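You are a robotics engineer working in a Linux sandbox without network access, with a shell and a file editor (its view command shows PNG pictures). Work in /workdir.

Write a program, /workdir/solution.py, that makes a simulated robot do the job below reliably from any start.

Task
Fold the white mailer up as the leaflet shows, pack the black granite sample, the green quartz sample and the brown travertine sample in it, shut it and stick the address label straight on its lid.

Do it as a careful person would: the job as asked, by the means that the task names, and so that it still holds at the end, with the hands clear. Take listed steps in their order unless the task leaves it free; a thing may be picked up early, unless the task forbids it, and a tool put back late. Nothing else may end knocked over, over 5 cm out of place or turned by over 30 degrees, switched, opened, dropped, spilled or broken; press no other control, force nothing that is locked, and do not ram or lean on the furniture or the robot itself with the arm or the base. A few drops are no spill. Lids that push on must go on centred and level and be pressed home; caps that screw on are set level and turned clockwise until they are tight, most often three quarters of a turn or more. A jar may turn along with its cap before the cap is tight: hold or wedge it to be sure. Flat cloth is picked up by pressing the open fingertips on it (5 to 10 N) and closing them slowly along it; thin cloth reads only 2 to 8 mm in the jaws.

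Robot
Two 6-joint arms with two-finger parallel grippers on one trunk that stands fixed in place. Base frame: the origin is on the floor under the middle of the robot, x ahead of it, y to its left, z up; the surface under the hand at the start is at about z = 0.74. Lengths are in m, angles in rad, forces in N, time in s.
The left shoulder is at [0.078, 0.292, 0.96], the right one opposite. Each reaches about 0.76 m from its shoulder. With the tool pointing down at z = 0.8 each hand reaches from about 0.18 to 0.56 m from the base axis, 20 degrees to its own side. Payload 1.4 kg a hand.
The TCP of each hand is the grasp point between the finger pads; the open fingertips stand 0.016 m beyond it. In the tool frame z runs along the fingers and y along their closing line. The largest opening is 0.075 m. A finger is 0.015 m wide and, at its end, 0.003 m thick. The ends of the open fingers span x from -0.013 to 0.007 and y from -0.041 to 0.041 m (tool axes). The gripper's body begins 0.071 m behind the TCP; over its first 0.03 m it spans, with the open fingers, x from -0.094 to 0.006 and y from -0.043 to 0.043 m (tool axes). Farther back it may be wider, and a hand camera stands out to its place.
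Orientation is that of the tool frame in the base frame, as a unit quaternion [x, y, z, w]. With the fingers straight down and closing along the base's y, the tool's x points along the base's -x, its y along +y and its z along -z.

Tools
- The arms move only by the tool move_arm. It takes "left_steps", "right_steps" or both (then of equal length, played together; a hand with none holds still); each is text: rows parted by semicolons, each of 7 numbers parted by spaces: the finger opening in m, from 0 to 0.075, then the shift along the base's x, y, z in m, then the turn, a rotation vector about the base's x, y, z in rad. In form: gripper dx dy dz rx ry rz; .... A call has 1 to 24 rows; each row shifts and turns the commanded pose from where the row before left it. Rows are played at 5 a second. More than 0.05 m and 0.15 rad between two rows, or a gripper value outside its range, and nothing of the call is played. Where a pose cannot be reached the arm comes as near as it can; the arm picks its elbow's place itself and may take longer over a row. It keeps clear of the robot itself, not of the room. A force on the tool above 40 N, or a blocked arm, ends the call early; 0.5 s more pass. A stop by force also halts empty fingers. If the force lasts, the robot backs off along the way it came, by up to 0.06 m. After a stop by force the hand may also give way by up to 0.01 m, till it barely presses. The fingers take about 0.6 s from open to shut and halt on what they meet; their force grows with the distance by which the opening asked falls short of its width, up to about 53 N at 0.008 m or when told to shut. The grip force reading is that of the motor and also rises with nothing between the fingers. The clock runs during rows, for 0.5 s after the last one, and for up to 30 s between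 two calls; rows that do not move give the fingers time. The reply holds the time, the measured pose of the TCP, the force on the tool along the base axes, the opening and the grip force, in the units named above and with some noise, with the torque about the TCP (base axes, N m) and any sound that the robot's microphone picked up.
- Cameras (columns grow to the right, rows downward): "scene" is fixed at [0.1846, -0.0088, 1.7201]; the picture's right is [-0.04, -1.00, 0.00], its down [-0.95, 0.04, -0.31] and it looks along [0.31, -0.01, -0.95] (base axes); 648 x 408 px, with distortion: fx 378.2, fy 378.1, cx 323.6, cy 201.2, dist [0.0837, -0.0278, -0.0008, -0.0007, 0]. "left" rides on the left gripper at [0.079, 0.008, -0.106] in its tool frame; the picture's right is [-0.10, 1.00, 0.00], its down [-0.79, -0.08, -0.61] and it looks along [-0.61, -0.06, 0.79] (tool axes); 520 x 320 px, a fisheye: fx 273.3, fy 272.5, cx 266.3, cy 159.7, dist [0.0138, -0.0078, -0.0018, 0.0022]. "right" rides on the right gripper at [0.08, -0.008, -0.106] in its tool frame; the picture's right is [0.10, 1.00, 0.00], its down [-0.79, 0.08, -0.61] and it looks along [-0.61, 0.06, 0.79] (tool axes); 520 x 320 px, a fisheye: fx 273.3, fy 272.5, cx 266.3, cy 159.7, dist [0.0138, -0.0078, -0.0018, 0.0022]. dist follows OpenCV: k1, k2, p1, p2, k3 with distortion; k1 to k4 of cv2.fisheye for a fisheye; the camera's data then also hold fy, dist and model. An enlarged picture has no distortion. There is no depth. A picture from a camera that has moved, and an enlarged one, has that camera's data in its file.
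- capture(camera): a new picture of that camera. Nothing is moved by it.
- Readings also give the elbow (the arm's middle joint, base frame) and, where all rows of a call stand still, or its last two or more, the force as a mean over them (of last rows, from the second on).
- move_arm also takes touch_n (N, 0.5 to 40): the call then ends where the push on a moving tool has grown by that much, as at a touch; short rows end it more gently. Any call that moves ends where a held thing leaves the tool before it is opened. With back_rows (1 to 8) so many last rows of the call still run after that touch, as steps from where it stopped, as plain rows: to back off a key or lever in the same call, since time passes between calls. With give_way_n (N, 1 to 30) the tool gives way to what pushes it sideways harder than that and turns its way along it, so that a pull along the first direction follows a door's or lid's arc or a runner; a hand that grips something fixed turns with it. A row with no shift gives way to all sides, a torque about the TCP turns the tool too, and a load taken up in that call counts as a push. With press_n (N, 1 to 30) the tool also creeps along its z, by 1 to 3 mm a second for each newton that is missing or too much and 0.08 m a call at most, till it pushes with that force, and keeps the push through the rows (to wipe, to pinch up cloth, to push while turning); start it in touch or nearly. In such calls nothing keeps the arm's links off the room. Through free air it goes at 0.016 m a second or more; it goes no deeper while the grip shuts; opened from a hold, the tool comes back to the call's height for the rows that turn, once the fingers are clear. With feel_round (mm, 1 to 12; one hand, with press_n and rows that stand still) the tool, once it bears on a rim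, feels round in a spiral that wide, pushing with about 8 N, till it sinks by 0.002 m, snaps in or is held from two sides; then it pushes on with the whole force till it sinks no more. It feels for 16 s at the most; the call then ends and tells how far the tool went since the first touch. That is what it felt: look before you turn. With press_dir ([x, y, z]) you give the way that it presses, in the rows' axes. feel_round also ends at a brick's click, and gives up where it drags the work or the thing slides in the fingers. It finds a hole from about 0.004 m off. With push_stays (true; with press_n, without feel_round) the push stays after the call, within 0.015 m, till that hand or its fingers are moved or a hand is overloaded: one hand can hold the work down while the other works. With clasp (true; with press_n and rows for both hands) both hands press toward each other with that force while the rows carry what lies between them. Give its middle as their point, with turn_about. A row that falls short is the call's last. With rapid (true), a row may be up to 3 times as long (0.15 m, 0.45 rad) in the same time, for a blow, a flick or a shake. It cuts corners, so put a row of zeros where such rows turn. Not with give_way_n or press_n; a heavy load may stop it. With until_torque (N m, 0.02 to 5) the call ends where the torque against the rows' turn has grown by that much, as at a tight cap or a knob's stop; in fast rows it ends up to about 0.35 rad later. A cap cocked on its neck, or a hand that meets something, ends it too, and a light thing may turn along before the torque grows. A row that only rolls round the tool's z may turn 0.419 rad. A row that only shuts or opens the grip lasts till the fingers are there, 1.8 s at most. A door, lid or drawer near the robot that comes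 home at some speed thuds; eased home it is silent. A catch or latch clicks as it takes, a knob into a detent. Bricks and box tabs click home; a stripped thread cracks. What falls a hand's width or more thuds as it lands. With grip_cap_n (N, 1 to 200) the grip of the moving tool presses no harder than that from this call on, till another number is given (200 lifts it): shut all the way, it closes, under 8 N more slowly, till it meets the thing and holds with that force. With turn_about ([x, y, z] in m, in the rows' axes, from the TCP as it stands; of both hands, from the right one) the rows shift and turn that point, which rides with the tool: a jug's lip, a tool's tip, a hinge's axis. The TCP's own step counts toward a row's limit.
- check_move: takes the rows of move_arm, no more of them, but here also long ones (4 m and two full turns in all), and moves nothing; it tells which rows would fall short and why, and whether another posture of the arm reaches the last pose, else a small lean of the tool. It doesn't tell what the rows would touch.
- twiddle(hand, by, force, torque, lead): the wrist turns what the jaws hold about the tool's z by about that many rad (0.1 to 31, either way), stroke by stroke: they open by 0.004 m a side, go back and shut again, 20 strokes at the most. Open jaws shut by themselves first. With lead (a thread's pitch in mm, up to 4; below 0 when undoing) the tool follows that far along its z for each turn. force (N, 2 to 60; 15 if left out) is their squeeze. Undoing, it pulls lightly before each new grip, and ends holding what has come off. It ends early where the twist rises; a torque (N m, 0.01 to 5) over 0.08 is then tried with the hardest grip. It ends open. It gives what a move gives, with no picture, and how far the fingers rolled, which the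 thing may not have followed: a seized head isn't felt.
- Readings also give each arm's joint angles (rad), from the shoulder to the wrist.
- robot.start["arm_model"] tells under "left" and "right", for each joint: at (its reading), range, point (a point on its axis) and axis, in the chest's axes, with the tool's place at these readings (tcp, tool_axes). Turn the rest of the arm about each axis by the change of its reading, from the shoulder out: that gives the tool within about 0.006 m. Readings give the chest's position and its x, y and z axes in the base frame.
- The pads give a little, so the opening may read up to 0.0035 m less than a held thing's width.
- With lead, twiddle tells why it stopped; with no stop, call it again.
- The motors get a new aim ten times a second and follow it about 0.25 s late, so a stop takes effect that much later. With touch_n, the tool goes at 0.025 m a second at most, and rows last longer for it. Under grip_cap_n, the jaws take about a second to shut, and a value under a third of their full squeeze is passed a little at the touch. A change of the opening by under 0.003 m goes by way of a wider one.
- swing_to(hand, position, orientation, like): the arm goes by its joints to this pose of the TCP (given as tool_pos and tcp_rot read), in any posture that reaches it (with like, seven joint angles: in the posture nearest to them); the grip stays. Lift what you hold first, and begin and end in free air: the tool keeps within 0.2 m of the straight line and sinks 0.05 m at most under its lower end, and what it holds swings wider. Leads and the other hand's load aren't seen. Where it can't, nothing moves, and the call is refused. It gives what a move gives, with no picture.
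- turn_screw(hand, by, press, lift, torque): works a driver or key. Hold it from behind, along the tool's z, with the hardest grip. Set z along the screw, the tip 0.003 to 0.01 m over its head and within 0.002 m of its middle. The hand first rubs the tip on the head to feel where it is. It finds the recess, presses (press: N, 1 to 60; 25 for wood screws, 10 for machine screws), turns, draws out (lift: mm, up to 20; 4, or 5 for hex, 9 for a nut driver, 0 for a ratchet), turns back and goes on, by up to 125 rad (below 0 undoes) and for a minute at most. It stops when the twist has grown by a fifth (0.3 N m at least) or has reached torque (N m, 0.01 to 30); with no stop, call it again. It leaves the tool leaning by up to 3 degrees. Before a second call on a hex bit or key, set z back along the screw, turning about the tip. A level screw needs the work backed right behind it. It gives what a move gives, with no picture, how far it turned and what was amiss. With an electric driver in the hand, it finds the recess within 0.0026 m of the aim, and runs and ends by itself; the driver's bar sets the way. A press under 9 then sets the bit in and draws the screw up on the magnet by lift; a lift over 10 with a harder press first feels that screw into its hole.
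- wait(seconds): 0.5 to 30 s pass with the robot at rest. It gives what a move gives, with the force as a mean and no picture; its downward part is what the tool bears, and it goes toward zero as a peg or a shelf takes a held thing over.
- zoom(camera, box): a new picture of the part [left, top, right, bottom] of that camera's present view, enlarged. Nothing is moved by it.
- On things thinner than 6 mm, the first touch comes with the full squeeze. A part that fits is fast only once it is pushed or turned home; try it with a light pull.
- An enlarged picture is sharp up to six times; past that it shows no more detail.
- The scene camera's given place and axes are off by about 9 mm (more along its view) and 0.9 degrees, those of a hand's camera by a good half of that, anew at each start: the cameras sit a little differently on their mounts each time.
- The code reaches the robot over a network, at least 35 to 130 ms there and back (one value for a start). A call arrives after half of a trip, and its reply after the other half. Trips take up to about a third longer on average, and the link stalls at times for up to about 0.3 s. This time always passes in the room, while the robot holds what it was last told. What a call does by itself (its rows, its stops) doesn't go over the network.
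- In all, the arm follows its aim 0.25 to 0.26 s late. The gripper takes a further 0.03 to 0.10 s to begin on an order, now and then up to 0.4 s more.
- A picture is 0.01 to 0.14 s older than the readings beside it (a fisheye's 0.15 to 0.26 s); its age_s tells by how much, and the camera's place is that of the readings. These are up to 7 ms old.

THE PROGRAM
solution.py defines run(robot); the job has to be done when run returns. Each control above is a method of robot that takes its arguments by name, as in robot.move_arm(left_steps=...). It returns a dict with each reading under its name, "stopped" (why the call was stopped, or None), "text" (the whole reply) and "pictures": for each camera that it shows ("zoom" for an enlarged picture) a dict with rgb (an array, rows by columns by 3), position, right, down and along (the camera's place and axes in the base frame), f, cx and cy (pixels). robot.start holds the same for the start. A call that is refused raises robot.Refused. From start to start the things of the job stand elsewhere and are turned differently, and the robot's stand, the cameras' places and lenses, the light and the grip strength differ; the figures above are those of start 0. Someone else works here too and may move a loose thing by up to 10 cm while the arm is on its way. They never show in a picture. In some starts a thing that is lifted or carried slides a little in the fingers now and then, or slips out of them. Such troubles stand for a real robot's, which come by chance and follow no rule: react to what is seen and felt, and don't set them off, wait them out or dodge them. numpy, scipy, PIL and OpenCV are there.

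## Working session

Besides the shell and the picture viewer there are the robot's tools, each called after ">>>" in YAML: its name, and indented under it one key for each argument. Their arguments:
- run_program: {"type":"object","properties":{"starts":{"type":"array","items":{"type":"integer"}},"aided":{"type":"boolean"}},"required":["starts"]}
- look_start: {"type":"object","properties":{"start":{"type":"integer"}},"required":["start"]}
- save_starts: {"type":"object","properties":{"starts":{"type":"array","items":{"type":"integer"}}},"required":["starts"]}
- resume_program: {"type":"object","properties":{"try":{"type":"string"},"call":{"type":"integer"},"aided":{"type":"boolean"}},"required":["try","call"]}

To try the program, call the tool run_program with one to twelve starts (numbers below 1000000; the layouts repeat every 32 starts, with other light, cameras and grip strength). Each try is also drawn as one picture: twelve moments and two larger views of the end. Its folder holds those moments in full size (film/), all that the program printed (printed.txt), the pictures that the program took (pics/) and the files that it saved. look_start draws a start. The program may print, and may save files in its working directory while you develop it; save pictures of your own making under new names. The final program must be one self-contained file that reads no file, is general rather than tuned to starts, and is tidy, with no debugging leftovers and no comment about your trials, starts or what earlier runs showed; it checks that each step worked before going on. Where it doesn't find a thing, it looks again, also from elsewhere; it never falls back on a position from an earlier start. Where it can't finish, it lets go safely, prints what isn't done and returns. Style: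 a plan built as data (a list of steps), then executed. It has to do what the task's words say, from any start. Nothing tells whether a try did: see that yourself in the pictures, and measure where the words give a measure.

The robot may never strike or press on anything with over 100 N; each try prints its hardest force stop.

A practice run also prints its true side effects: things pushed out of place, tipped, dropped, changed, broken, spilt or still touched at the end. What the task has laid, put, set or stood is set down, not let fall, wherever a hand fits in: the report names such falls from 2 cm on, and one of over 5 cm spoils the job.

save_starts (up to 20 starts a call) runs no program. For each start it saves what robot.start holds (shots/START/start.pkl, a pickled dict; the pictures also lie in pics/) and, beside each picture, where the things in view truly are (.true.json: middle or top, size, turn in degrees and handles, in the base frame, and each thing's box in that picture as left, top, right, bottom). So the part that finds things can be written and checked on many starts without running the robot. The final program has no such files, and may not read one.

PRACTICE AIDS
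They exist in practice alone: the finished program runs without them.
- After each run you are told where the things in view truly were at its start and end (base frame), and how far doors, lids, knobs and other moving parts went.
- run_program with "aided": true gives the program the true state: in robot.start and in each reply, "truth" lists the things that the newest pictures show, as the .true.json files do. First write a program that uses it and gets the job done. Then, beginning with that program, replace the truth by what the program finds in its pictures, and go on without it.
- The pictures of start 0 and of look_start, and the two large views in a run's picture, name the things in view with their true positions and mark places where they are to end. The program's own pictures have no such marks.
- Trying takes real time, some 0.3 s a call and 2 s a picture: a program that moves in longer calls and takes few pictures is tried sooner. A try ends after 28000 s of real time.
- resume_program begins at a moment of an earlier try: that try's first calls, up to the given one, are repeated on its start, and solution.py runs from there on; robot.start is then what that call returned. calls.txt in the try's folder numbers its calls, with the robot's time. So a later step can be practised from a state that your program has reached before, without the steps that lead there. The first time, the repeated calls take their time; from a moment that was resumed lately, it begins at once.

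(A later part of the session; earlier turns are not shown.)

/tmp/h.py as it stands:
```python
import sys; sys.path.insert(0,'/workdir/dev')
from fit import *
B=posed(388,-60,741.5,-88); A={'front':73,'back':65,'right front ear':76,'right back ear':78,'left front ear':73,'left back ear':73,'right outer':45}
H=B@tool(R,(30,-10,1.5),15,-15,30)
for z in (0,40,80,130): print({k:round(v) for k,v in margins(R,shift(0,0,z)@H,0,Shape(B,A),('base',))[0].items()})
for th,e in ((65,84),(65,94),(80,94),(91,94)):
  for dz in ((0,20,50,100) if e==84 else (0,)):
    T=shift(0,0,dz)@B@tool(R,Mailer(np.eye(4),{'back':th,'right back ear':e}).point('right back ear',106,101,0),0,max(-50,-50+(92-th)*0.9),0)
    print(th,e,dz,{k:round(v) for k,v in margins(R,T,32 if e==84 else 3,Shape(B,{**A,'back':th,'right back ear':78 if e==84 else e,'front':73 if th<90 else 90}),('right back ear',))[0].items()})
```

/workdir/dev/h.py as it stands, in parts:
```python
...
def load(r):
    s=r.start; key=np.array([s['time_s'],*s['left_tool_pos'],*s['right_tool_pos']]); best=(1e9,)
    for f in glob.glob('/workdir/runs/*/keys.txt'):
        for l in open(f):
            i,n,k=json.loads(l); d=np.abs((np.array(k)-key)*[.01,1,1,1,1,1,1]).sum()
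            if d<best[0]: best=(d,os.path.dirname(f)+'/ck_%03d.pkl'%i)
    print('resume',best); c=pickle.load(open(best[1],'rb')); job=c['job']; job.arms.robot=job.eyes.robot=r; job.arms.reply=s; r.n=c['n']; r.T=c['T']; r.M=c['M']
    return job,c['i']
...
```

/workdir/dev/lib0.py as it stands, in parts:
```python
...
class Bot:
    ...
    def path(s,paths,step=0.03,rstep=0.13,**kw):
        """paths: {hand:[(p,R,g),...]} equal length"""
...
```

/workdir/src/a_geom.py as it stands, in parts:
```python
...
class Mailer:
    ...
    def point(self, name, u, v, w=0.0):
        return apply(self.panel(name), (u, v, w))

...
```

```bash
cd /workdir; cat src/j_lid.py dev/h.py lg.sh dev/bx.py dev/ed.py; nproc; free -g
```

```text
# ---------------------------------------------------------------- the lid and the label

def move_box(job, goal):
    """Slides the folded box to a pose by one of its sides."""
    arms = job.arms
    for _ in range(3):
        if apart(job.box.pose, goal) < 14:
            return
        ends = np.array([job.box.pose, goal])
        hand = max(SIDE, key=lambda one: arms.spare(one, ends @ sided(one, SIDE_GRIP)).min() - 20 * SIDE[one] * np.sign(goal[1, 3]))
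        job.rest(OTHER[hand])
        job.approach(hand, behind(65, SIDE_GRIP), 26)
        arms.go(hand, job.on(hand, SIDE_GRIP), step=15)
        arms.settle({hand: job.on(hand, SIDE_GRIP)})
        arms.grip(hand, 5, 12, "the side")
        arms.follow({hand: [goal @ sided(hand, SIDE_GRIP)]}, slack=10, step=12)
        arms.jaws(hand, 26)
        arms.back_off(hand, 65)
        job.eyes.expect_pose(goal, 6, 3)
        job.look(hand)


def place_box(job):
    """Brings the box to where both hands can work its lid."""
    job.release()
    job.look()
    job.tucker = max(SIDE, key=lambda hand: shutting(hand).best(job, shutting_place(hand)[None], apart(job.box.pose, shutting_place(hand)) / 50)[1])
    move_box(job, shutting_place(job.tucker))


def crease_flap(job):
    """Bends the tuck flap once, so that it folds at its crease later."""
    arms, hand = job.arms, job.tucker
    if job.box.angles["flap"] > 20:
        return
    job.rest(OTHER[hand])
    job.approach(hand, behind(60, flap_grip(job.seen_by(hand), 0)), 30)
    box = job.seen_by(hand)
    arms.go(hand, job.on(hand, flap_grip(box, 0)))
    arms.grip(hand, 1, 5, "the flap")
    job.bending = {"flap": 32}
    arms.go(hand, *up(-2, job.on(hand, [flap_grip(box, angle) for angle in (10, 20, 30, 40, 50, 58, 66)])), step=12)
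    arms.wait(4)
    arms.go(hand, *job.on(hand, [flap_grip(box, angle) for angle in (55, 45, 35)]), step=12)
    arms.jaws(hand, 30)
    arms.back_off(hand, 60)
    job.check_bend(hand)
    require(job.box.angles["flap"] > 15, "the flap has not taken its crease")


def start_wings(job):
    """Folds both wings in and tips the lid till they are within the sides."""
    arms, slants = job.arms, dict(zip((job.tucker, OTHER[job.tucker]), WING_SLANTS))

    def grip(hand, wing, lid):
        return wing_grip(job.seen_by(hand), wing, lid, slants[hand])

    def now(hand):
        return grip(hand, job.box.angles[hand + " wing"], job.box.angles["lid"])

    for hand in slants:
        job.approach(hand, behind(65, now(hand)), 30)
    arms.move({hand: [job.on(hand, now(hand))] for hand in SIDE}, step=12)
    arms.move({hand: [arms.aim[hand]] * 3 for hand in SIDE}, dict.fromkeys(SIDE, 0), grip_cap_n=200)
    require(all(1 < arms.opening(hand) < 5 for hand in SIDE), "a hand has missed its wing")
    lid = job.box.angles["lid"]
    job.bending = {"lid": 30, "flap": 45, "left wing": 60, "right wing": 60}
    arms.move({hand: up(-4, job.on(hand, [grip(hand, wing, lid) for wing in np.linspace(job.box.angles[hand + " wing"], 94, 7)[1:]]))
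               for hand in SIDE}, step=12)
    arms.move({hand: up(-4, job.on(hand, [grip(hand, 94, angle) for angle in np.linspace(lid, 40, 6)[1:]])) for hand in SIDE}, step=12)
    arms.wait(3)
    job.eyes.expect({"lid": 38, "left wing": 90, "right wing": 90}, 5)


def tuck_lid(job):
    """One finger closes the lid while the other folds the flap and guides it in behind the front wall."""
    arms, hand, other = job.arms, job.tucker, OTHER[job.tucker]

    def on_lid(angle, off=6):
        return job.on(other, lid_push(job.seen_by(other), angle, off))

    arms.jaws(other, 20)
    arms.back_off(other, 45)
    job.approach(other, lid_push(job.seen_by(other), 38, 24), 0, tilt=2, slide=10)
    arms.follow({other: [on_lid(job.box.angles["lid"], 7)]}, slack=6)
    arms.jaws(hand, 20)
    arms.back_off(hand, 42)
    job.approach(hand, up(22, flap_push(job.seen_by(hand), job.box.angles["lid"], job.box.angles["flap"], 22, 5)), 0, tilt=1)
    for row in FLAP_FOLD:
        arms.follow({hand: [job.on(hand, flap_push(job.seen_by(hand), *row))], other: [on_lid(row[0])]}, slack=6, step=6)
    arms.follow({hand: [job.on(hand, SHOEHORN)], other: [on_lid(41)]}, slack=6, step=6)
    arms.follow({other: [on_lid(angle) for angle in (45, 49, 53, 57, 61, 65)]}, slack=6, step=6)
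    arms.back_off(hand, 38)
    arms.unload(other)
    arms.go(other, *[on_lid(angle) for angle in (70, 78, 85)], step=6)
    arms.touch(other, 25, 9)
    arms.press(other, 14)
    arms.wait(8)
    arms.lift(other, 60, step=6)
    job.bending = {"lid": 92}
    job.eyes.expect({"flap": 88}, 5)
    job.check_bend(L, R, slide=10)
    require(job.box.angles["back"] + job.box.angles["lid"] > 172, "the lid has not stayed shut")


def stick_label(job):
    """Peels the label off its feeder, lays it straight on the lid and dabs it down."""
    arms, hand, other = job.arms, R, L

    def on_lid():
        return job.box.pose @ shift(LABEL_ASIDE, 0, 74)

    def ease(way):
        poses = np.array([behind(45, job.table.label @ label_pinch(0, 15, *way)), job.table.label @ label_pinch(0, 15, *way),
                          job.table.label @ label_pinch(80, 15, *way), on_lid() @ label_pinch(55, 22, *way), on_lid() @ label_pinch(10, 22, *way)])
        room = Room(job.things(without=["label"]), floor=TABLE - 5)
        return min(arms.spare(hand, poses).min(), room.clearance(balls_at(hand, joints_for(hand, poses)[0], 20))[:, FINGERS:].min(), 10) - abs(way[1]) / 10

    job.rest(L, R)
    job.look()
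    require(job.table.see_label(), "the label is not in sight")
    way = max(((flip, slant) for flip in (1, -1) for slant in (0, -15, 15, -30, 30, -45, 45)), key=ease)
    label = job.table.label
    job.travel(hand, behind(45, label @ label_pinch(0, 15, *way)), 30)
    arms.settle({hand: behind(45, label @ label_pinch(0, 15, *way))})
    arms.follow({hand: [label @ label_pinch(0, 15, *way)]}, slack=8)
    arms.jaws(hand, 10)
    arms.jaws(hand, 0, grip_cap_n=200)
    arms.go(hand, *[label @ label_pinch(height, 15, *way, along) for along, height in ((-27, 7), (-26, 15), (-24, 25), (-20, 45), (-20, 80))], step=6)
    job.travel(hand, on_lid() @ label_pinch(70, 22, *way, -31), without=["label"], bulk=25)
    require(not job.table.label_waits(), "the label has stayed on its feeder")
    job.look()
    arms.settle({hand: on_lid() @ label_pinch(55, 22, *way, -31)})
    arms.follow({hand: [on_lid() @ label_pinch(height, 22, *way, -30) for height in (38, 28, 18, 9)]}, slack=6)
    dabs = [on_lid() @ sided(other, tool((0, v, 0), 25, 0, 90)) for v in (24, 8, -8, -22)]
    job.travel(other, up(30, dabs[0]), 30)
    bear_down(job, other, dabs[0], 8)
    arms.jaws(hand, 10)
    arms.go(hand, shift(-35 * unit(arms.aim[hand][:3, 2] * (1, 1, 0))) @ arms.aim[hand], step=3)
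    arms.go(hand, up(45, behind(12, arms.aim[hand])))
    job.rest(hand)
    for T in dabs[1:]:
        arms.lift(other, 12)
        bear_down(job, other, T, 8)
    arms.lift(other, 60)
    job.rest(L, R)
import sys; sys.path.insert(0,'/workdir/dev')
from n import *
import n as N, os, traceback
class Counted:
    def __init__(s,r): s.r=r; s.n=0; s.start=r.start; s.Refused=r.Refused; s.T=Truth(); s.M=None; s.t=r.start.get('time_s',0)
    def __getattr__(s,name):
        f=getattr(s.r,name)
        def call(**k):
            s.n+=1; out=f(**k); s.t=out.get('time_s',s.t)
            if out.get('truth'):
                try: s.M=s.T(out)
                except Exception: pass
            return out
        return call
G={}
def log(*x): print('[%d %.0fs]'%(G['r'].n,G['r'].t),*x)
def angs(M,seen=None): return ' '.join('%s=%.0f%s'%(sh(k),v,'' if seen is None or k in seen else '?') for k,v in M.angles.items() if abs(v)>1.5)
def truth(tag=''):
    r=G['r']
    if r.M is not None: log('  T',tag,f1(r.M.pose[:3,3]),f1(euler(r.M.pose)),angs(r.M,r.T.seen))
def hand(h,tag=''):
    a=G['job'].arms; P=a.pose(h); log('  ',tag,h[0].upper(),f1(P[:3,3]),'d',f1(between(a.aim[h],P)),'F',f1(a.force(h)),'g%.1f'%a.opening(h))
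_look=Eyes.look
def look(s,*hands,**k):
    t0=time.process_time(); pre=dict(box=s.box,errors=s.errors.copy(),doubt=s.doubt.astype(np.float32),changed=dict(s.changed),mount=s.mount,hands=hands,k=k,balls={h:s.arms.balls(h) for h in SIDE},n0=G['r'].n)
    ok=_look(s,*hands,**k); r=G['r']; B=s.box
    if r.M is not None and B.angles['front']>20: pickle.dump({**pre,'n':r.n,'M':r.M,'seen':r.T.seen,'got':B},open('looks.pkl','ab'))
    if r.M is not None:
        bad=' '.join('%s:%+.0f%s'%(sh(c),B.angles[c]-r.M.angles[c],'' if c in r.T.seen else '?') for c in CREASES if abs(B.angles[c]-r.M.angles[c])>(1.5 if c in ENDS else 4.5))
        log('look',''.join(h[0] for h in hands),'%.2f'%s.support,'' if ok else 'FAILED',f1([*r.M.pose[:2,3],yaw_of(r.M.pose)]),angs(r.M),'| err',f1(between(r.M.pose,B.pose)[[0,1,5]]),bad,'%.1fs'%(time.process_time()-t0))
    else: log('look',''.join(h[0] for h in hands),'%.2f'%s.support,'' if ok else 'FAILED',f1([*B.pose[:2,3],yaw_of(B.pose)]),angs(B))
    return ok
Eyes.look=look
_see=Table.see_stone
def see(s,name,cam):
    ok=_see(s,name,cam); t=G['r'].T.things.get(name); P=s.stones[name]
    log('stone',name[:5],cam,ok,f1(P[:2,3]),'' if t is None else 'err'+f1([*(P[:2,3]-1000*np.array(t['centre'][:2])),wrap(yaw_of(P)-t['yaw'],180)])); return ok
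Table.see_stone=see
_cp=N.choose_places
def choose_places(job):
    opts=_cp(job); t=job.table; log('table',f1(t.low),f1(t.high),'leaflet',int(t.leaflet[:,0].min()),'carrier',job.carrier,'stones',f1(over_stones(*job.needed,np.array([p[:2,3] for p in t.stones.values()]))))
    for sc,h,slide,_,works in opts:
        if h==job.carrier: log('     ',len(slide) and f1([*slide[0][:2,3],yaw_of(slide[0])]),*['%s%s%.0f'%(n,f1([*p[:2,3],yaw_of(p)]),s) for n,(w,p,s) in works.items()])
PLAN[3][2][1]=(choose_places,)
def trace():
    _move=Arms.move
    def move(s,paths,*x,**k):
        try: return _move(s,paths,*x,**k)
        finally:
            if G.get('trace'):
                for h in paths: hand(h)
                truth()
    Arms.move=move
trace()
def save(job,r,i):
    job.arms.wait(0.5); keep=(job.arms.robot,job.eyes.robot,job.eyes.pictures); job.put_down=None; job.arms.robot=job.eyes.robot=None; job.eyes.pictures=[]
    rep=job.arms.reply; key=[rep['time_s'],*rep['left_tool_pos'],*rep['right_tool_pos']]
    pickle.dump(dict(job=job,n=r.n,i=i,T=r.T,M=r.M),open('ck_%03d.pkl'%i,'wb')); open('keys.txt','a').write(json.dumps([i,r.n,key])+'\n')
    job.arms.robot,job.eyes.robot,job.eyes.pictures=keep
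def load(r):
    s=r.start; key=np.array([s['time_s'],*s['left_tool_pos'],*s['right_tool_pos']]); best=(1e9,)
    for f in glob.glob('/workdir/runs/*/keys.txt'):
        for l in open(f):
            i,n,k=json.loads(l); d=np.abs((np.array(k)-key)*[.01,1,1,1,1,1,1]).sum()
            if d<best[0]: best=(d,os.path.dirname(f)+'/ck_%03d.pkl'%i)
    print('resume',best); c=pickle.load(open(best[1],'rb')); job=c['job']; job.arms.robot=job.eyes.robot=r; job.arms.reply=s; r.n=c['n']; r.T=c['T']; r.M=c['M']
    return job,c['i']
def runner(plan,upto=None,tries=9,traced=range(3,99)):
    def run(robot):
        sys.stdout=open('log.txt','w',buffering=1); r=Counted(robot); G['r']=r; first=0
        if r.t>0.2: job,first=load(r)
        else:
            job=Job(r)
            if 'truth' in r.start: r.M=r.T(r.start)
        G['job']=job; k=0
        for i,(what,n,actions) in list(enumerate(plan))[:upto]:
            G['trace']=i in traced; n=min(n,tries)
            for t in range(n):
                try:
                    for j,(action,*args) in enumerate(actions):
                        if t==0 and i*10+j<first: continue
                        if i>2 and t==0 and i*10+j>first and action.__name__ not in ('choose_places','clear_stones','slide_blank'): save(job,r,i*10+j); log('ck',i*10+j)
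                        log('==',i*10+j,action.__name__,*args); action(job,*args)
                    break
                except Exception as e:
                    log('TROUBLE',str(e)[:110],*[ '%s:%d'%(f.name,f.lineno) for f in traceback.extract_tb(e.__traceback__)[1:]]); hand(L); hand(R); truth()
                    for l in job.arms.reply['text'].split('\n'):
                        if 'reach' in l: print(l[:300])
                    r.capture(camera='scene')
                    if not isinstance(e,(Trouble,r.Refused)) or t==n-1: return
                    recover(job)
    return run
#!/bin/bash
# lg.sh [run number] [start] [tail lines]; V=1 also shows traced moves
N=${1:-$(ls /workdir/runs | tail -1 | cut -c1-3)}
for R in /workdir/runs/${N}_start${2:-*}; do echo "#### ${R##*/}"; if [ -n "$V" ]; then cat $R/log.txt; else grep -v '^\[[0-9 s]*\]   ' $R/log.txt | grep -v '\] ck '; fi | tail -n ${3:-400} | cut -c1-${W:-200}; done; date
"""bx.py run start from to : compact trace with hand positions in the true box frame"""
import sys,re,numpy as np
run,st,a,b=sys.argv[1:5]; B=None; last=''; pend=[]
def nums(s): return [float(x) for x in s.split()]
for l in open(f'/workdir/runs/{run}_start{st}/log.txt'):
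    m=re.match(r'\[(\d+) (\d+)s\] (.*)',l)
    if not m: continue
    n=int(m[1]); t=m[3]; show=int(a)<=n<=int(b)
    h=re.match(r'\s+([LR]) \((.*?)\) d \((.*?)\) F \((.*?)\) g(.*)',t); T=re.match(r'\s+T\s+\((.*?)\) \((.*?)\) ?(.*)',t)
    if h: pend.append(h); continue
    if T:
        p=np.array(nums(T[1])); e=nums(T[2]); y=np.radians(e[0]); Rm=np.array([[np.cos(y),np.sin(y),0],[-np.sin(y),np.cos(y),0],[0,0,1]]); f=lambda v:' '.join('%d'%round(x) for x in v)
        s=' '.join('%s(%s) d(%s) F(%s) g%s'%(h[1],f(Rm@(np.array(nums(h[2]))-[p[0],p[1],741.5])),f(np.r_[Rm@nums(h[3])[:3],np.linalg.norm(nums(h[3])[3:])]),f(Rm@nums(h[4])),h[5].replace('.0','')) for h in pend); pend=[]
        cur=dict(x.rstrip('?').split('=') for x in T[3].split()); cur['P']=T[1]+' '+T[2]
        if show:
            ch=[k+'='+v for k,v in cur.items() if not last or (k=='P' and np.abs(np.array(nums(v))-nums(last['P'])).max()>1.5) or (k!='P' and abs(float(v)-float(last.get(k,0)))>1.5)]
            print(n,s,'|',*ch); last={**cur,**({k:last[k] for k in cur if k in last and k+'='+cur[k] not in ch} if last else {})}
    elif show and not t.startswith('ck'): print(n,re.sub(r'\) [a-zA-Z=0-9 -]+\| err',') err',t)[:150])
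def edit(p,*pairs):
    p='/workdir/'+p; s=open(p).read()
    for a,b in pairs:
        if isinstance(a,tuple):
            i=s.index(a[0]); j=s.index(a[1],i) if a[1] else len(s); s=s[:i]+b+s[j:]
        else:
            assert s.count(a)==1,(p,a,s.count(a)); s=s.replace(a,b)
    open(p,'w').write(s)
2
               total        used        free      shared  buff/cache   available
Mem:               3           0           3           0           0           3
Swap:              0           0           0
```

```bash
cd /workdir; for s in 39 40 35 41; do echo "#### $s"; grep -n "== \|TROUBLE" runs/095_start$s/log.txt | cut -c1-150 | tail -12; done
```

```text
#### 39
239:[178 301s] == 40 fold_ear left front
270:[199 336s] == 41 fold_ear left back
288:[212 360s] == 42 fold_ear right front
323:[235 399s] == 43 fold_ear right back
341:[248 423s] == 50 raise_side right
367:[265 457s] == 51 lock_side right
442:[311 521s] == 60 spread_ears left
455:[323 544s] == 61 raise_side left
481:[342 581s] == 62 lock_side left
515:[362 612s] TROUBLE the left side has not clicked home lock_side:326 require:11
532:[372 627s] == 60 spread_ears left
551:[388 648s] TROUBLE the mailer is not in sight spread_ears:226 approach:61 look:54 require:11
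#### 40
249:[182 325s] == 40 fold_ear left front
280:[203 361s] == 41 fold_ear left back
298:[216 385s] == 42 fold_ear right front
333:[239 425s] == 43 fold_ear right back
351:[252 449s] == 50 raise_side right
377:[269 485s] == 51 lock_side right
454:[318 551s] == 60 spread_ears left
467:[328 574s] == 61 raise_side left
493:[345 611s] == 62 lock_side left
527:[365 638s] TROUBLE the left side has not clicked home lock_side:326 require:11
544:[375 652s] == 60 spread_ears left
548:[380 660s] TROUBLE the mailer is not in sight spread_ears:225 hold_side:213 approach:61 look:54 require:11
#### 35
53:[71 97s] == 33 slide_blank
55:[72 98s] == 34 fold_ends
142:[123 224s] == 40 fold_ear left front
173:[144 258s] == 41 fold_ear left back
191:[157 282s] == 42 fold_ear right front
226:[180 319s] == 43 fold_ear right back
244:[193 343s] == 50 raise_side right
270:[210 377s] == 51 lock_side right
312:[239 409s] TROUBLE the mailer is not in sight lock_side:312 brace_walls:277 approach:61 look:54 require:11
323:[244 423s] == 50 raise_side right
324:[244 423s] == 51 lock_side right
411:[299 501s] TROUBLE the right side has not clicked home lock_side:326 require:11
#### 41
80:[84 114s] == 33 slide_blank
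123:[110 143s] == 34 fold_ends
212:[162 268s] == 40 fold_ear left front
243:[183 302s] == 41 fold_ear left back
261:[196 325s] == 42 fold_ear right front
296:[219 364s] == 43 fold_ear right back
314:[232 387s] == 50 raise_side right
340:[249 421s] == 51 lock_side right
410:[294 478s] TROUBLE the right side has not clicked home lock_side:326 require:11
427:[302 492s] == 50 raise_side right
428:[302 492s] == 51 lock_side right
451:[320 516s] TROUBLE the right hand has missed the back ear lock_side:312 brace_walls:281 require:11
```

```bash
cd /workdir; echo 39R; python3 dev/bx.py 095 39 292 311; echo 39L;  python3 dev/bx.py 095 39 342 363; echo 35R; python3 dev/bx.py 095 35 284 299
```

```text
39R
293 look r 0.54  (378 88 -86) err (1 -1 -1)  0.8s
294 R(290 -32 108) d(0 0 -2 0) F(0 -2 0) g74.9 | front=88 back=87 LBE=88 LFE=88 RO=47 RBE=83 RFE=85 P=378 88 742 -86 0 0
295 R(259 -7 52) d(1 -2 -2 0) F(0 -2 1) g74.9 |
296 R(259 -5 54) d(0 0 0 0) F(0 -1 0) g74.9 |
297 R(57 -3 70) d(-1 1 2 0) F(1 0 2) g74.9 | RO=90 RT=76 RI=11 RBE=90 RFE=90
298 R(59 -3 54) d(-3 2 2 0) F(1 0 2) g74.9 | RT=95
299 R(58 -2 44) d(-5 2 3 1) F(2 -2 2) g58.1 | RT=98 RI=25
300 R(63 -1 36) d(-5 3 3 1) F(2 -2 2) g43.7 | RI=42
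301 R(71 -1 30) d(-3 4 3 1) F(3 -2 2) g29.7 | RI=58
302 R(73 -1 30) d(-2 3 4 1) F(-2 1 4) g24.5 | RI=64
303 R(75 -3 30) d(-6 4 4 2) F(2 -1 3) g17.8 | RT=79 RI=89
304 R(80 -2 30) d(-2 3 4 1) F(1 1 1) g8.4 | RT=74 RI=106
305 R(81 6 26) d(-1 0 0 1) F(-1 1 0) g10.5 | RT=80 RI=99
306 R(80 6 12) d(0 0 0 0) F(-1 -1 -1) g10.5 | LFE=86
307 R(82 6 8) d(1 1 -5 0) F(2 -3 18) g10.9 | RT=91 RI=89 P=379 90 742 -85 0 0
308 R(82 6 8) d(1 0 0 0) F(4 -4 19) g8.4 |
309 L(-76 22 24) d(4 0 1 1) F(0 -1 2) g33.9 | LBE=83 LFE=76
310 L(-79 -16 122) d(5 -2 0 2) F(0 0 -2) g33.9 |
311 == 60 spread_ears left
39L
342 == 62 lock_side left
343 L(-290 -29 110) d(0 0 0 1) F(-1 2 -1) g74.9 | front=87 back=87 LO=43 LBE=91 LFE=94 RO=90 RT=91 RI=89 RBE=90 RFE=90 P=380 89 742 -85 0 0
347 look l 0.48  (380 89 -85) err (1 -1 -0)  0.8s
348 L(-290 -30 106) d(0 0 0 0) F(-1 2 0) g74.9 |
349 L(-257 -3 52) d(0 0 1 0) F(0 -1 3) g74.9 |
350 L(-256 -5 50) d(1 -1 0 0) F(2 -2 0) g74.9 |
351 L(-55 -4 66) d(1 0 -1 0) F(-1 -1 2) g74.9 | LO=90 LT=78 LI=11
352 L(-56 -3 50) d(4 1 0 0) F(0 1 1) g74.9 | LT=96
353 L(-55 -2 40) d(5 2 1 1) F(0 -1 3) g58.1 | LT=98 LI=26 LFE=92
354 L(-60 -2 32) d(4 2 0 1) F(-1 -2 2) g43.7 | LI=44
355 L(-67 -1 26) d(3 3 1 1) F(-1 -2 4) g32.2 | LI=57 LFE=90
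357 L(-72 -2 24) d(1 2 1 1) F(0 0 4) g24.1 | LT=94 LI=70 LBE=89
357 L(-72 -2 24) d(1 2 1 1) F(0 0 4) g24.1 |
358 L(-75 0 24) d(3 3 1 1) F(-2 -2 4) g16.8 | LT=76 LI=95 LBE=91
359 L(-78 -1 24) d(0 3 1 1) F(0 -1 1) g8.8 | LT=70 LI=110
360 L(-77 6 24) d(1 -2 -1 1) F(0 0 -1) g10.9 |
361 L(-77 8 12) d(0 0 0 0) F(-1 0 2) g10.9 |
362 L(-78 7 10) d(-1 1 -2 0) F(-3 -6 24) g10.9 |
362 TROUBLE the left side has not clicked home lock_side:326 require:11
362 L(-78 7 10) d(0 0 0 0) F(-3 -6 24) g10.9 R(80 7 10) d(0 1 2 0) F(0 0 -1) g8.4 |
35R
285 look r 0.49  (384 -43 -95) err (-5 -3 -1) RT:+5? 0.7s
286 R(292 -36 112) d(-1 2 1 0) F(0 0 1) g74.8 | front=86 back=86 LO=2 LBE=91 LFE=95 RO=43 RBE=84 RFE=83 P=384 -43 744 -95 -0 -2
287 R(261 -9 56) d(0 2 1 0) F(1 -2 2) g74.8 |
288 R(261 -11 54) d(0 0 -1 0) F(0 0 0) g74.8 |
289 R(57 -9 66) d(-2 1 -1 0) F(0 2 2) g74.8 | RO=90 RT=79 RI=12 RBE=90 RFE=90
290 R(60 -9 52) d(-4 1 -1 0) F(1 -1 2) g74.8 | RT=96
291 R(62 -8 40) d(-4 2 0 1) F(1 -1 2) g57 | RT=98 RI=28
292 R(67 -8 32) d(-3 3 -1 1) F(2 0 2) g43.5 | RI=43
293 R(74 -8 26) d(-1 3 0 1) F(-1 0 5) g31.3 | RI=57 P=385 -43 742 -95 0 0
294 R(76 -10 26) d(-1 3 0 0) F(1 0 6) g25.4 | RI=64
295 R(80 -8 26) d(-4 4 0 2) F(4 -2 6) g18.6 | RT=78 RI=90
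296 R(85 -9 26) d(1 3 0 1) F(2 -2 3) g8.4 | RT=70 RI=110
297 R(83 -3 22) d(-1 -2 -3 0) F(-1 0 -1) g11.3 |
298 R(84 -3 14) d(0 0 0 0) F(1 -1 1) g11.3 | LFE=93
299 R(85 -1 10) d(0 1 -4 0) F(4 -6 28) g11.1 | P=386 -41 742 -94 0 0
299 TROUBLE the right side has not clicked home lock_side:326 require:11
299 L(-74 45 16) d(-9 -5 2 4) F(0 1 3) g2.2 R(85 -1 10) d(0 0 0 0) F(4 -6 28) g11.1 |
```

```bash
cd /workdir; echo 40R; python3 dev/bx.py 095 40 303 317 | tail -12; echo 40L;  python3 dev/bx.py 095 40 353 366| tail -12; echo 32R; grep -n "== 60\|== 51" runs/095_start32/log.txt | head -3;  echo 41R; python3 dev/bx.py 095 41 284 294 | tail -12; cat dev/s055.py | head -60
```

```text
40R
306 R(66 -10 34) d(-5 4 2 1) F(1 -1 0) g44.2 | RI=43
307 R(73 -11 28) d(-3 4 2 1) F(-2 2 0) g29.8 | RO=90 RI=58
308 R(76 -10 28) d(-2 4 2 1) F(1 -1 3) g25.2 | RI=64
310 R(80 -11 28) d(-4 4 2 1) F(-1 2 5) g14.8 | RT=73 RI=100
310 R(80 -11 28) d(-4 4 2 1) F(-1 2 5) g14.8 |
311 R(83 -11 26) d(-2 3 1 1) F(0 0 1) g8.4 | RT=78 RI=102
312 R(84 -7 24) d(0 -3 -1 1) F(-1 1 1) g11.4 | RT=80 RI=99
313 R(83 -4 12) d(0 0 0 0) F(-1 1 1) g11.4 | RT=87 RI=92
314 R(84 -3 8) d(0 1 -3 0) F(1 -6 20) g11.6 | RT=90 RI=89
315 R(85 -3 8) d(1 0 0 0) F(4 -6 22) g8.4 | P=387 46 742 -87 0 0
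316 L(-76 14 26) d(3 0 2 1) F(1 0 1) g34 | LBE=82 LFE=80
317 L(-78 -21 122) d(2 -1 0 1) F(0 1 -2) g34 |
40L
356 L(-54 -9 40) d(5 3 1 1) F(0 -2 2) g59.2 | LT=98 LI=26 LFE=94
357 L(-60 -10 32) d(4 3 0 1) F(1 1 2) g43.8 | LI=44
358 L(-67 -10 24) d(2 2 0 1) F(-1 0 2) g32.2 | LI=57 LFE=92
359 L(-69 -11 22) d(1 1 -1 1) F(-2 -1 1) g25.6 | LT=84 LI=80 LBE=89 LFE=89
361 L(-75 -12 24) d(1 1 0 0) F(1 1 -2) g14 | LT=71 LI=104
361 L(-75 -12 24) d(1 1 0 0) F(1 1 -2) g14 |
362 L(-77 -12 24) d(-1 0 1 0) F(0 -2 0) g8.4 | LI=110
363 L(-76 -3 24) d(0 -1 0 0) F(1 1 0) g11.4 | LT=69
364 L(-75 -2 12) d(0 0 0 0) F(-1 0 2) g11.6 |
365 L(-76 -1 10) d(-1 1 -2 0) F(-6 -9 28) g11.6 |
365 TROUBLE the left side has not clicked home lock_side:326 require:11
365 L(-76 -1 10) d(0 0 0 0) F(-6 -9 28) g11.6 R(83 -3 10) d(-1 0 2 0) F(0 1 -1) g8.4 |
32R
297:[224 395s] == 51 lock_side right
372:[272 455s] == 60 spread_ears left
451:[320 545s] == 60 spread_ears left
41R
285 R(54 -4 42) d(-4 4 2 1) F(2 -2 1) g58.3 | RT=98 RI=27
286 R(58 -4 36) d(-4 4 3 1) F(-3 2 0) g43.7 | RI=43
287 R(66 -4 28) d(-3 4 2 1) F(-1 0 2) g31.9 | RI=57
288 R(69 -4 28) d(-2 4 3 1) F(0 1 4) g24.8 | RI=65
290 R(74 -6 28) d(-3 3 2 1) F(2 0 1) g14 | RT=71 RI=104
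290 R(74 -6 28) d(-3 3 2 1) F(2 0 1) g14 |
291 R(75 -7 26) d(-2 2 1 1) F(-1 2 -1) g8.4 | front=86 RI=110 P=397 85 742 -88 0 0
292 R(75 -1 24) d(-1 -2 -1 1) F(-1 1 -1) g11.3 | RT=69
293 R(76 1 14) d(0 0 0 0) F(0 0 1) g11.6 |
294 R(75 0 10) d(0 0 -3 0) F(2 -6 19) g11.6 |
294 TROUBLE the right side has not clicked home lock_side:326 require:11
294 L(-84 18 26) d(2 3 2 2) F(0 1 3) g1.9 R(75 0 10) d(0 0 0 0) F(2 -6 19) g11.6 |
import sys; sys.path.insert(0,'/workdir/dev')
from s051 import *
def seat(D,h,off):
    a=D.a; M=D.M()
    def Q(hh,t=32,v=6): return off@M.pose@tool(h,(80,v,hh),0,-t,0)
    a.go(h,*[Q(25,25,-5)]*2,gap=14,grip_cap_n=200); a.go(h,*[Q(25,25,-5)]*4,gap=0); D.box('squeezed'); D.hand(h)
    a.go(h,Q(25),Q(25),gap=11,step=8); D.box('guide'); a.go(h,Q(-5),touch_n=7); D.box('touch'); D.hand(h)
    a.press(h,18); D.box('pressed'); D.hand(h)
```

```bash
cd /workdir; ls runs/095_start39 | head -40; ls runs/095_start39/pics | tail -8; ls runs/095_start39/pics | wc -l; sed -n '356,364p' runs/095_start39/calls.txt | cut -c1-400; cat dev/n.py; grep -n "class Truth" -A22 dev/aid.py; df -h /workdir | tail -1
```

```text
calls.txt
ck_030.pkl
ck_034.pkl
ck_040.pkl
ck_041.pkl
ck_042.pkl
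ck_043.pkl
ck_050.pkl
ck_051.pkl
ck_060.pkl
ck_061.pkl
ck_062.pkl
film
film.png
keys.txt
log.txt
looks.pkl
pics
printed.txt
solution.py
429_zoom.json
429_zoom.png
430_scene.json
430_scene.png
431_zoom.json
431_zoom.png
432_scene.json
432_scene.png
242
356 598.2 s move_arm
357 599.0 s move_arm
358 600.6 s move_arm
359 606.8 s move_arm
360 608.4 s move_arm
361 609.9 s move_arm
362 612.1 s move_arm
363 612.2 s capture
364 613.6 s move_arm
import sys,glob,pickle,json,time
for _f in sorted(glob.glob('/workdir/src/[a-y]_*.py')): exec(compile(open(_f).read(),_f,'exec'))
np.set_printoptions(precision=1,suppress=True,linewidth=200)
_s=open('/workdir/dev/aid.py').read(); _s=_s[_s.index('NAMES='):].replace('def posed','def _posed')
exec(_s)
BOXED_={'front':85,'back':88,'right front ear':90,'right back ear':90,'left front ear':90,'left back ear':90,'right outer':90,'right top':88,'right inner':92,'left outer':90,'left top':93,'left inner':86}
def down(x,y,z): return frame((x,y,z),-UP,EY)
12:class Truth:
13-    def __init__(s): s.M=None; s.things={}
14-    def __call__(s,reply):
15-        T={t['name']:t for t in reply.get('truth',[])}; s.things.update(T); s.seen=set()
16-        m=T.get('white mailer')
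17-        if s.M is None: s.M=Mailer(lying(*(1000*np.array(m['centre'][:2])),m['yaw']))
18-        A=dict(s.M.angles); obs=[]
19-        for n,t in T.items():
20-            k=pname(n)
21-            if k and 'now' in t: A[k]=t['now']; obs.append((k,t)); s.seen.add(k)
22-        M0=Mailer(np.eye(4),A); P=[];Q=[]
23-        def known(k): return k=='base' or (k in s.seen and known(PANELS[k][0]))
24-        for k,t in obs:
25-            if known(k): P.append(M0.point(k,*MID[k])); Q.append(np.array(t['centre'])*1000+[0,0,0.3])
26-        if m and 'lid' not in s.seen and False: P.append(np.zeros(3)); Q.append(np.array(m['centre'])*1000)
27-        if len(P)>=3:
28-            P=np.array(P);Q=np.array(Q); r=Rotation.align_vectors(Q-Q.mean(0),P-P.mean(0))[0].as_matrix()
29-            X=np.eye(4); X[:3,:3]=r; X[:3,3]=Q.mean(0)-r@P.mean(0); s.err=np.abs(apply(X,P)-Q).max()
30-        else: X=s.M.pose; s.err=-1
31-        if m and m['centre'][2]<0.7435:
32-            fl=[t for k,t in obs if PANELS[k][0]=='base' and 'axis' in t]; yaw=m['yaw']
33-            X0=lying(*(1000*np.array(m['centre'][:2])),yaw)
34-            if len(P)>=3:
/dev/vda        252G  4.5G   77G   6% /
```

```bash
cd /workdir/dev; cat > lk.py <<'E'
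from n import *
def looks(run,st):
    f=open(f'/workdir/runs/{run}_start{st}/looks.pkl','rb'); out=[]
    while True:
        try: out.append(pickle.load(f))
        except EOFError: return out
E
python3 - <<'E'
import sys; sys.path.insert(0,'/workdir/dev')
from lk import *
for st,side in ((39,'left'),(40,'left'),(35,'right'),(41,'right'),(32,'right')):
    for d in looks('095',st)[-4:]:
        a=d['M'].angles
        for sd in ('left','right'):
            O,T,I=(a[sd+' '+k] for k in CHAIN)
            if T>30:
                tab=d['M'].at(np.eye(4)).point(sd+' inner',SIDE[sd]*240.85,0)
                print(st,d['n'],sd,'%.2f %.2f %.2f'%(O,T,I),'tab u %.2f z %.2f'%(abs(tab[0]),tab[2]),'walls %.1f %.1f'%(a['front'],a['back']),'ears %.1f %.1f'%(a[sd+' front ear'],a[sd+' back ear']))
E
cd ..; python3 -c "
import json
t=json.load(open('shots/'+sorted(__import__('os').listdir('shots'))[0]+'/pics/000_scene.true.json'))
t=t if isinstance(t,list) else t.get('things',t)
for x in t: print({k:v for k,v in x.items() if k!='box'})
" 2>&1 | cut -c1-330 | grep -i "inner\|slot\|tab\|mailer'" | head
```

```text
39 347 right 90.20 91.10 89.30 tab u 76.93 z -1.00 walls 86.6 86.6 ears 89.7 89.7
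39 372 left 89.90 69.40 109.30 tab u 75.12 z 1.58 walls 86.4 86.4 ears 89.5 89.5
39 372 right 89.60 90.40 89.00 tab u 75.60 z -0.84 walls 86.4 86.4 ears 89.5 89.5
39 377 left 89.90 69.40 109.30 tab u 75.12 z 1.58 walls 86.4 86.4 ears 89.5 89.5
39 377 right 89.60 90.40 89.00 tab u 75.60 z -0.84 walls 86.4 86.4 ears 89.5 89.5
39 388 left 89.90 69.40 109.10 tab u 74.85 z 1.58 walls 86.4 86.4 ears 89.5 89.5
39 388 right 90.20 91.00 89.40 tab u 76.93 z -0.99 walls 86.4 86.4 ears 89.8 89.8
40 344 right 90.10 91.10 89.30 tab u 76.93 z -0.99 walls 87.8 85.7 ears 89.7 89.7
40 350 right 90.10 91.10 89.30 tab u 76.93 z -0.99 walls 87.8 85.7 ears 89.6 89.6
40 375 left 89.90 69.40 109.20 tab u 74.98 z 1.58 walls 86.5 85.7 ears 89.5 89.5
40 375 right 89.60 90.90 88.50 tab u 75.60 z -0.90 walls 86.5 85.7 ears 89.5 89.4
40 380 left 89.90 69.40 109.20 tab u 74.98 z 1.58 walls 86.5 85.7 ears 89.5 89.5
40 380 right 89.60 90.90 88.50 tab u 75.60 z -0.90 walls 86.5 85.7 ears 89.5 89.4
41 302 right 89.90 69.50 109.10 tab u 74.98 z 1.57 walls 86.4 85.8 ears 89.5 89.5
41 307 right 89.90 69.50 109.10 tab u 74.98 z 1.57 walls 86.4 85.8 ears 89.5 89.5
41 317 right 89.90 69.40 108.90 tab u 74.59 z 1.59 walls 91.2 81.3 ears 89.5 89.5
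32 343 right 90.00 91.30 89.20 tab u 77.06 z -1.00 walls 84.9 85.9 ears 89.5 89.5
32 351 right 90.00 91.60 88.80 tab u 76.93 z -1.04 walls 84.8 85.9 ears 89.5 89.5
32 359 right 90.00 91.90 88.60 tab u 77.07 z -1.07 walls 84.7 85.8 ears 89.5 89.5
32 367 right 90.00 92.00 88.50 tab u 77.07 z -1.08 walls 84.7 85.8 ears 89.5 89.5
{'name': 'white mailer', 'centre': [0.411, -0.019, 0.741], 'size': [0.166, 0.108, 0.003], 'yaw': -103.0, 'tilt': 0, 'foot_top_z': [0.74, 0.743]}
{'name': 'white mailer right inner wall', 'centre': [0.368, -0.216, 0.741], 'handles': [[0.361, -0.245, 0.741]], 'moves': 'turns', 'axis': [-0.98, 0.22, 0.0], 'pivot': [0.376, -0.18, 0.741], 'now': 0.0, 'shut_open': [90.0, 0.0]}
```

```bash
cd /workdir; for s in 33 43 46; do echo "## $s"; n=$(grep -m1 "TROUBLE the mailer is not in sight" runs/095_start$s/log.txt | sed 's/^\[\([0-9]*\) .*/\1/'); grep "TROUBLE\|start(" runs/095_start$s/log.txt | cut -c1-170 | head -4; python3 dev/bx.py 095 $s $((n-13)) $n | cut -c1-190; done
```

```text
## 33
[57 76s]       0 start(432 -78 -91)10 twist(20 0 0)10 topple(310 15 16)11 sides(405 -45 -90)10
[124 223s] TROUBLE a wall has not stayed up fold_ends:183 require:11
[136 236s] TROUBLE a sample is not in sight survey:149 find_stones:138 require:11
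## 43
[59 72s]       (450 0 -114) start(450 0 -114)6 twist(20 0 0)10 topple(310 15 -4)10 sides(375 150 -90)7
[66 87s] TROUBLE the left hand has missed the black granite sample clear_stones:116 park_stone:106 pick_stone:64 grip:292
[74 91s]       (450 0 -114) start(450 0 -114)6 twist(20 0 0)10 topple(310 15 -4)10 sides(375 150 -90)7
[175 275s] TROUBLE the mailer is not in sight fold_ends:182 set_down:172 look:54 require:11
163 R(-195 14 106) d(-1 -3 5 3) F(1 1 1) g2 | front=77 back=126 lid=9 P=364 21 820 92 -38 -169
165 R(149 69 292) d(0 -1 1 0) F(2 1 -2) g2 | back=61 RO=-5 RT=-9 RI=-10 P=250 11 932 -110 -38 -46
166 R(140 34 284) d(-4 -14 8 8) F(-2 -6 -1) g2.3 | RO=-7 RT=-11 P=291 86 897 -75 -15 -51
167 R(193 1 40) d(0 -1 4 2) F(0 -2 1) g2 | RO=2 RT=9 RI=9 P=323 146 756 -75 -7 -4
168 R(192 -1 26) d(0 0 2 1) F(-1 -3 3) g2 | P=326 146 750 -75 -7 -1
169 R(196 -3 24) d(0 -1 0 0) F(0 0 -1) g30 | RT=2 RI=2 P=326 150 752 -75 -7 -2
170 R(235 -19 48) d(0 -1 -2 0) F(0 0 -2) g30 | RT=-2 RI=-2 P=340 144 782 -77 -41 -0
171 R(238 -14 116) d(0 0 -3 0) F(0 0 -3) g30 | P=343 146 785 -79 -53 0
175 look r 0.20 FAILED (343 146 -79) err (32 4 -11)  5.1s
175 TROUBLE the mailer is not in sight fold_ends:182 set_down:172 look:54 require:11
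175 L(-299 -5 180) d(1 1 2 0) F(1 0 0) g40.6 R(238 -14 116) d(0 0 -3 0) F(0 0 -3) g30 |
## 46
[58 75s]       0 start(456 -49 -113)10 twist(20 40 0)11 topple(370 -45 -16)11 sides(390 75 -90)9
[65 90s] TROUBLE the left hand has missed the black granite sample clear_stones:116 park_stone:106 pick_stone:64 grip:292
[73 95s]       0 start(456 -49 -113)10 twist(20 40 0)11 topple(310 0 -8)11 sides(390 75 -90)9
[161 269s] TROUBLE the mailer is not in sight fold_ends:182 set_down:172 look:54 require:11
149 R(-192 32 106) d(0 -3 4 2) F(0 0 1) g2.1 | front=77 back=127 lid=8 flap=2 P=376 2 820 90 -37 -170
151 R(151 64 292) d(-1 0 1 1) F(1 2 0) g2.1 | back=61 RO=-5 RT=-9 RI=-10 P=259 -0 934 -115 -38 -47
152 R(134 21 282) d(-4 -7 6 6) F(-1 -5 -1) g2.1 | RO=-7 P=329 12 894 -76 -12 -52
153 R(189 -9 40) d(-1 -1 4 2) F(-1 -3 1) g2.1 | RO=2 RT=9 RI=9 P=349 71 757 -75 -7 -4
154 R(189 -8 26) d(-1 0 2 0) F(0 0 1) g2.1 | P=352 71 751 -76 -6 -2
155 R(193 -10 24) d(0 0 0 0) F(0 1 -2) g30.2 | RT=2 RI=2 P=353 75 750 -76 -5 -2
156 R(236 -28 50) d(-1 0 0 0) F(0 2 -2) g30.2 | back=58 RT=-2 RI=-2 P=372 73 786 -79 -53 -0
157 R(236 -29 118) d(0 -1 -1 0) F(0 0 0) g30.2 |
161 look r 0.16 FAILED (372 73 -79) err (18 2 -10) back:+2? 5.2s
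161 TROUBLE the mailer is not in sight fold_ends:182 set_down:172 look:54 require:11
161 L(-377 -20 180) d(1 0 1 0) F(0 0 0) g40.3 R(236 -29 118) d(0 -1 -1 0) F(0 0 0) g30.2 |Traceback (most recent call last):
  File "/workdir/dev/bx.py", line 3, in <module>
    run,st,a,b=sys.argv[1:5]; B=None; last=''; pend=[]
    ^^^^^^^^^^
ValueError: not enough values to unpack (expected 4, got 3)
```

```bash
cd /workdir; for s in 33 39 40 35; do echo "## $s"; n=$(grep -m1 "ck 40\|TROUBLE a wall" runs/095_start$s/log.txt | sed 's/^\[\([0-9]*\) .*/\1/'); grep "start(" runs/095_start$s/log.txt | cut -c1-170 | head -1; python3 dev/bx.py 095 $s $((n-9)) $n | cut -c1-150 | grep -v "==\|TROUB"| head -8; done
```

```text
## 33
[57 76s]       0 start(432 -78 -91)10 twist(20 0 0)10 topple(310 15 16)11 sides(405 -45 -90)10
115 L(-149 -13 278) d(3 -1 4 0) F(1 -5 -2) g2.2 | front=77 back=61 flap=2 LO=-3 LT=-6 LI=-7 P=414 -7 901 -91 0 43
116 L(-191 -11 38) d(0 -1 3 1) F(2 -2 3) g2.2 | LO=2 LT=9 LI=9 P=412 -46 751 -91 -0 4
117 L(-191 -13 28) d(1 0 2 0) F(0 -1 1) g2.2 | P=415 -47 746 -91 0 3
118 L(-193 -14 28) d(1 0 2 0) F(0 -1 0) g30.2 | LT=2 LI=2 P=416 -49 748 -91 0 3
119 L(-231 -10 52) d(2 1 3 0) F(1 -1 -1) g30.2 | P=416 -38 761 -90 -17 2
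120 L(-232 -29 120) d(2 -2 0 0) F(1 -1 -1) g30.2 | P=436 -38 786 -89 -53 -0
124 look l 0.52  (436 -38 -89) err (-30 1 0) front:-17 back:-53 4.9s
124 L(-231 -30 118) d(2 -2 0 0) F(1 -1 -1) g30.2 R(399 -165 178) d(0 -1 0 1) F(1 0 -1) g40.3 |
## 39
[58 76s]       (390 30 -96) start(390 30 -96)8 twist(20 -40 0)11 topple(325 15 -4)11 sides(375 90 -90)8
169 R(143 74 290) d(-1 -1 -1 0) F(0 0 -2) g2.1 | front=77 back=61 RO=-5 RT=-9 RI=-10 P=264 8 933 -112 -37 -47
170 R(149 -2 276) d(-1 -2 2 0) F(-1 -4 -1) g2.1 | RO=-3 RT=-6 RI=-7 P=372 50 900 -89 -0 -43
171 R(190 -2 36) d(1 -2 2 1) F(1 0 0) g2.1 | RO=2 RT=10 RI=9 P=372 89 751 -89 0 -4
172 R(191 -3 28) d(-1 -1 2 0) F(0 -2 2) g2.1 | P=374 91 746 -89 0 -3
173 R(194 -3 28) d(0 0 2 0) F(0 0 1) g30.1 | RT=2 RI=2 P=375 94 749 -89 -0 -4
174 R(240 -4 48) d(0 1 -1 0) F(0 3 -3) g30.1 | P=376 91 742 -89 0 0
175 R(241 -6 116) d(1 -1 -3 0) F(1 2 -1) g30.1 |
177 look r 0.94  (376 91 -89) err (1 -2 -0)  2.4s
## 40
[56 77s]       (370 -60 -90) start(370 -60 -90)6 twist(20 0 0)11 topple(340 -30 0)10 sides(375 45 -90)8
173 L(-145 68 292) d(1 -1 0 0) F(-1 2 -2) g2 | front=78 back=61 flap=2 LO=-5 LT=-9 LI=-10 P=288 26 935 -55 -37 47
174 L(-142 -41 278) d(1 0 3 1) F(2 -4 -1) g2 | LO=-2 LT=-5 LI=-5 P=414 91 903 -91 17 42
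175 L(-185 -7 40) d(0 -1 4 1) F(0 -3 2) g2 | LO=2 LT=9 LI=9 P=381 50 751 -90 0 4
176 L(-186 -6 26) d(1 -1 1 0) F(1 -2 2) g2 | LI=11 P=383 49 745 -89 0 2
177 L(-190 -6 24) d(0 0 0 0) F(0 -1 0) g30 | LT=2 LI=2 P=384 45 747 -89 -0 3
178 L(-236 -9 50) d(1 1 0 1) F(1 -2 1) g30 | P=385 48 742 -90 0 0
179 L(-236 -10 118) d(1 0 -2 1) F(0 0 -1) g30 |
181 look l 0.80  (385 48 -90) err (-7 -4 -0)  2.3s
## 35
[57 72s]       0 start(432 -8 -100)8 twist(20 0 0)11 topple(370 -60 -20)10 sides(390 -45 -95)10
114 R(150 67 294) d(2 -2 2 0) F(0 -1 -1) g2.2 | front=78 back=61 flap=2 RO=-5 RT=-10 RI=-10 P=311 -47 934 -126 -38 -46
115 R(154 -28 280) d(0 -3 4 1) F(-3 -3 -1) g2.2 | RO=-3 RT=-6 RI=-6 P=407 -83 903 -93 8 -42
116 R(194 -13 38) d(0 -4 3 2) F(-1 -3 2) g2.2 | RO=2 RT=9 RI=9 P=393 -41 751 -93 0 -4
117 R(194 -11 26) d(-1 0 1 0) F(0 2 0) g2.2 | P=398 -40 745 -94 0 -2
118 R(197 -15 26) d(-1 1 0 0) F(0 -1 0) g30 | RT=2 RI=2 P=399 -37 748 -93 0 -3
119 R(243 -16 50) d(0 2 1 1) F(-2 -2 0) g30 | P=400 -41 742 -93 0 0
120 R(242 -16 118) d(-2 2 -1 1) F(0 0 -2) g30 |
122 look r 0.89  (400 -41 -93) err (-4 -4 -0)  2.5s
```

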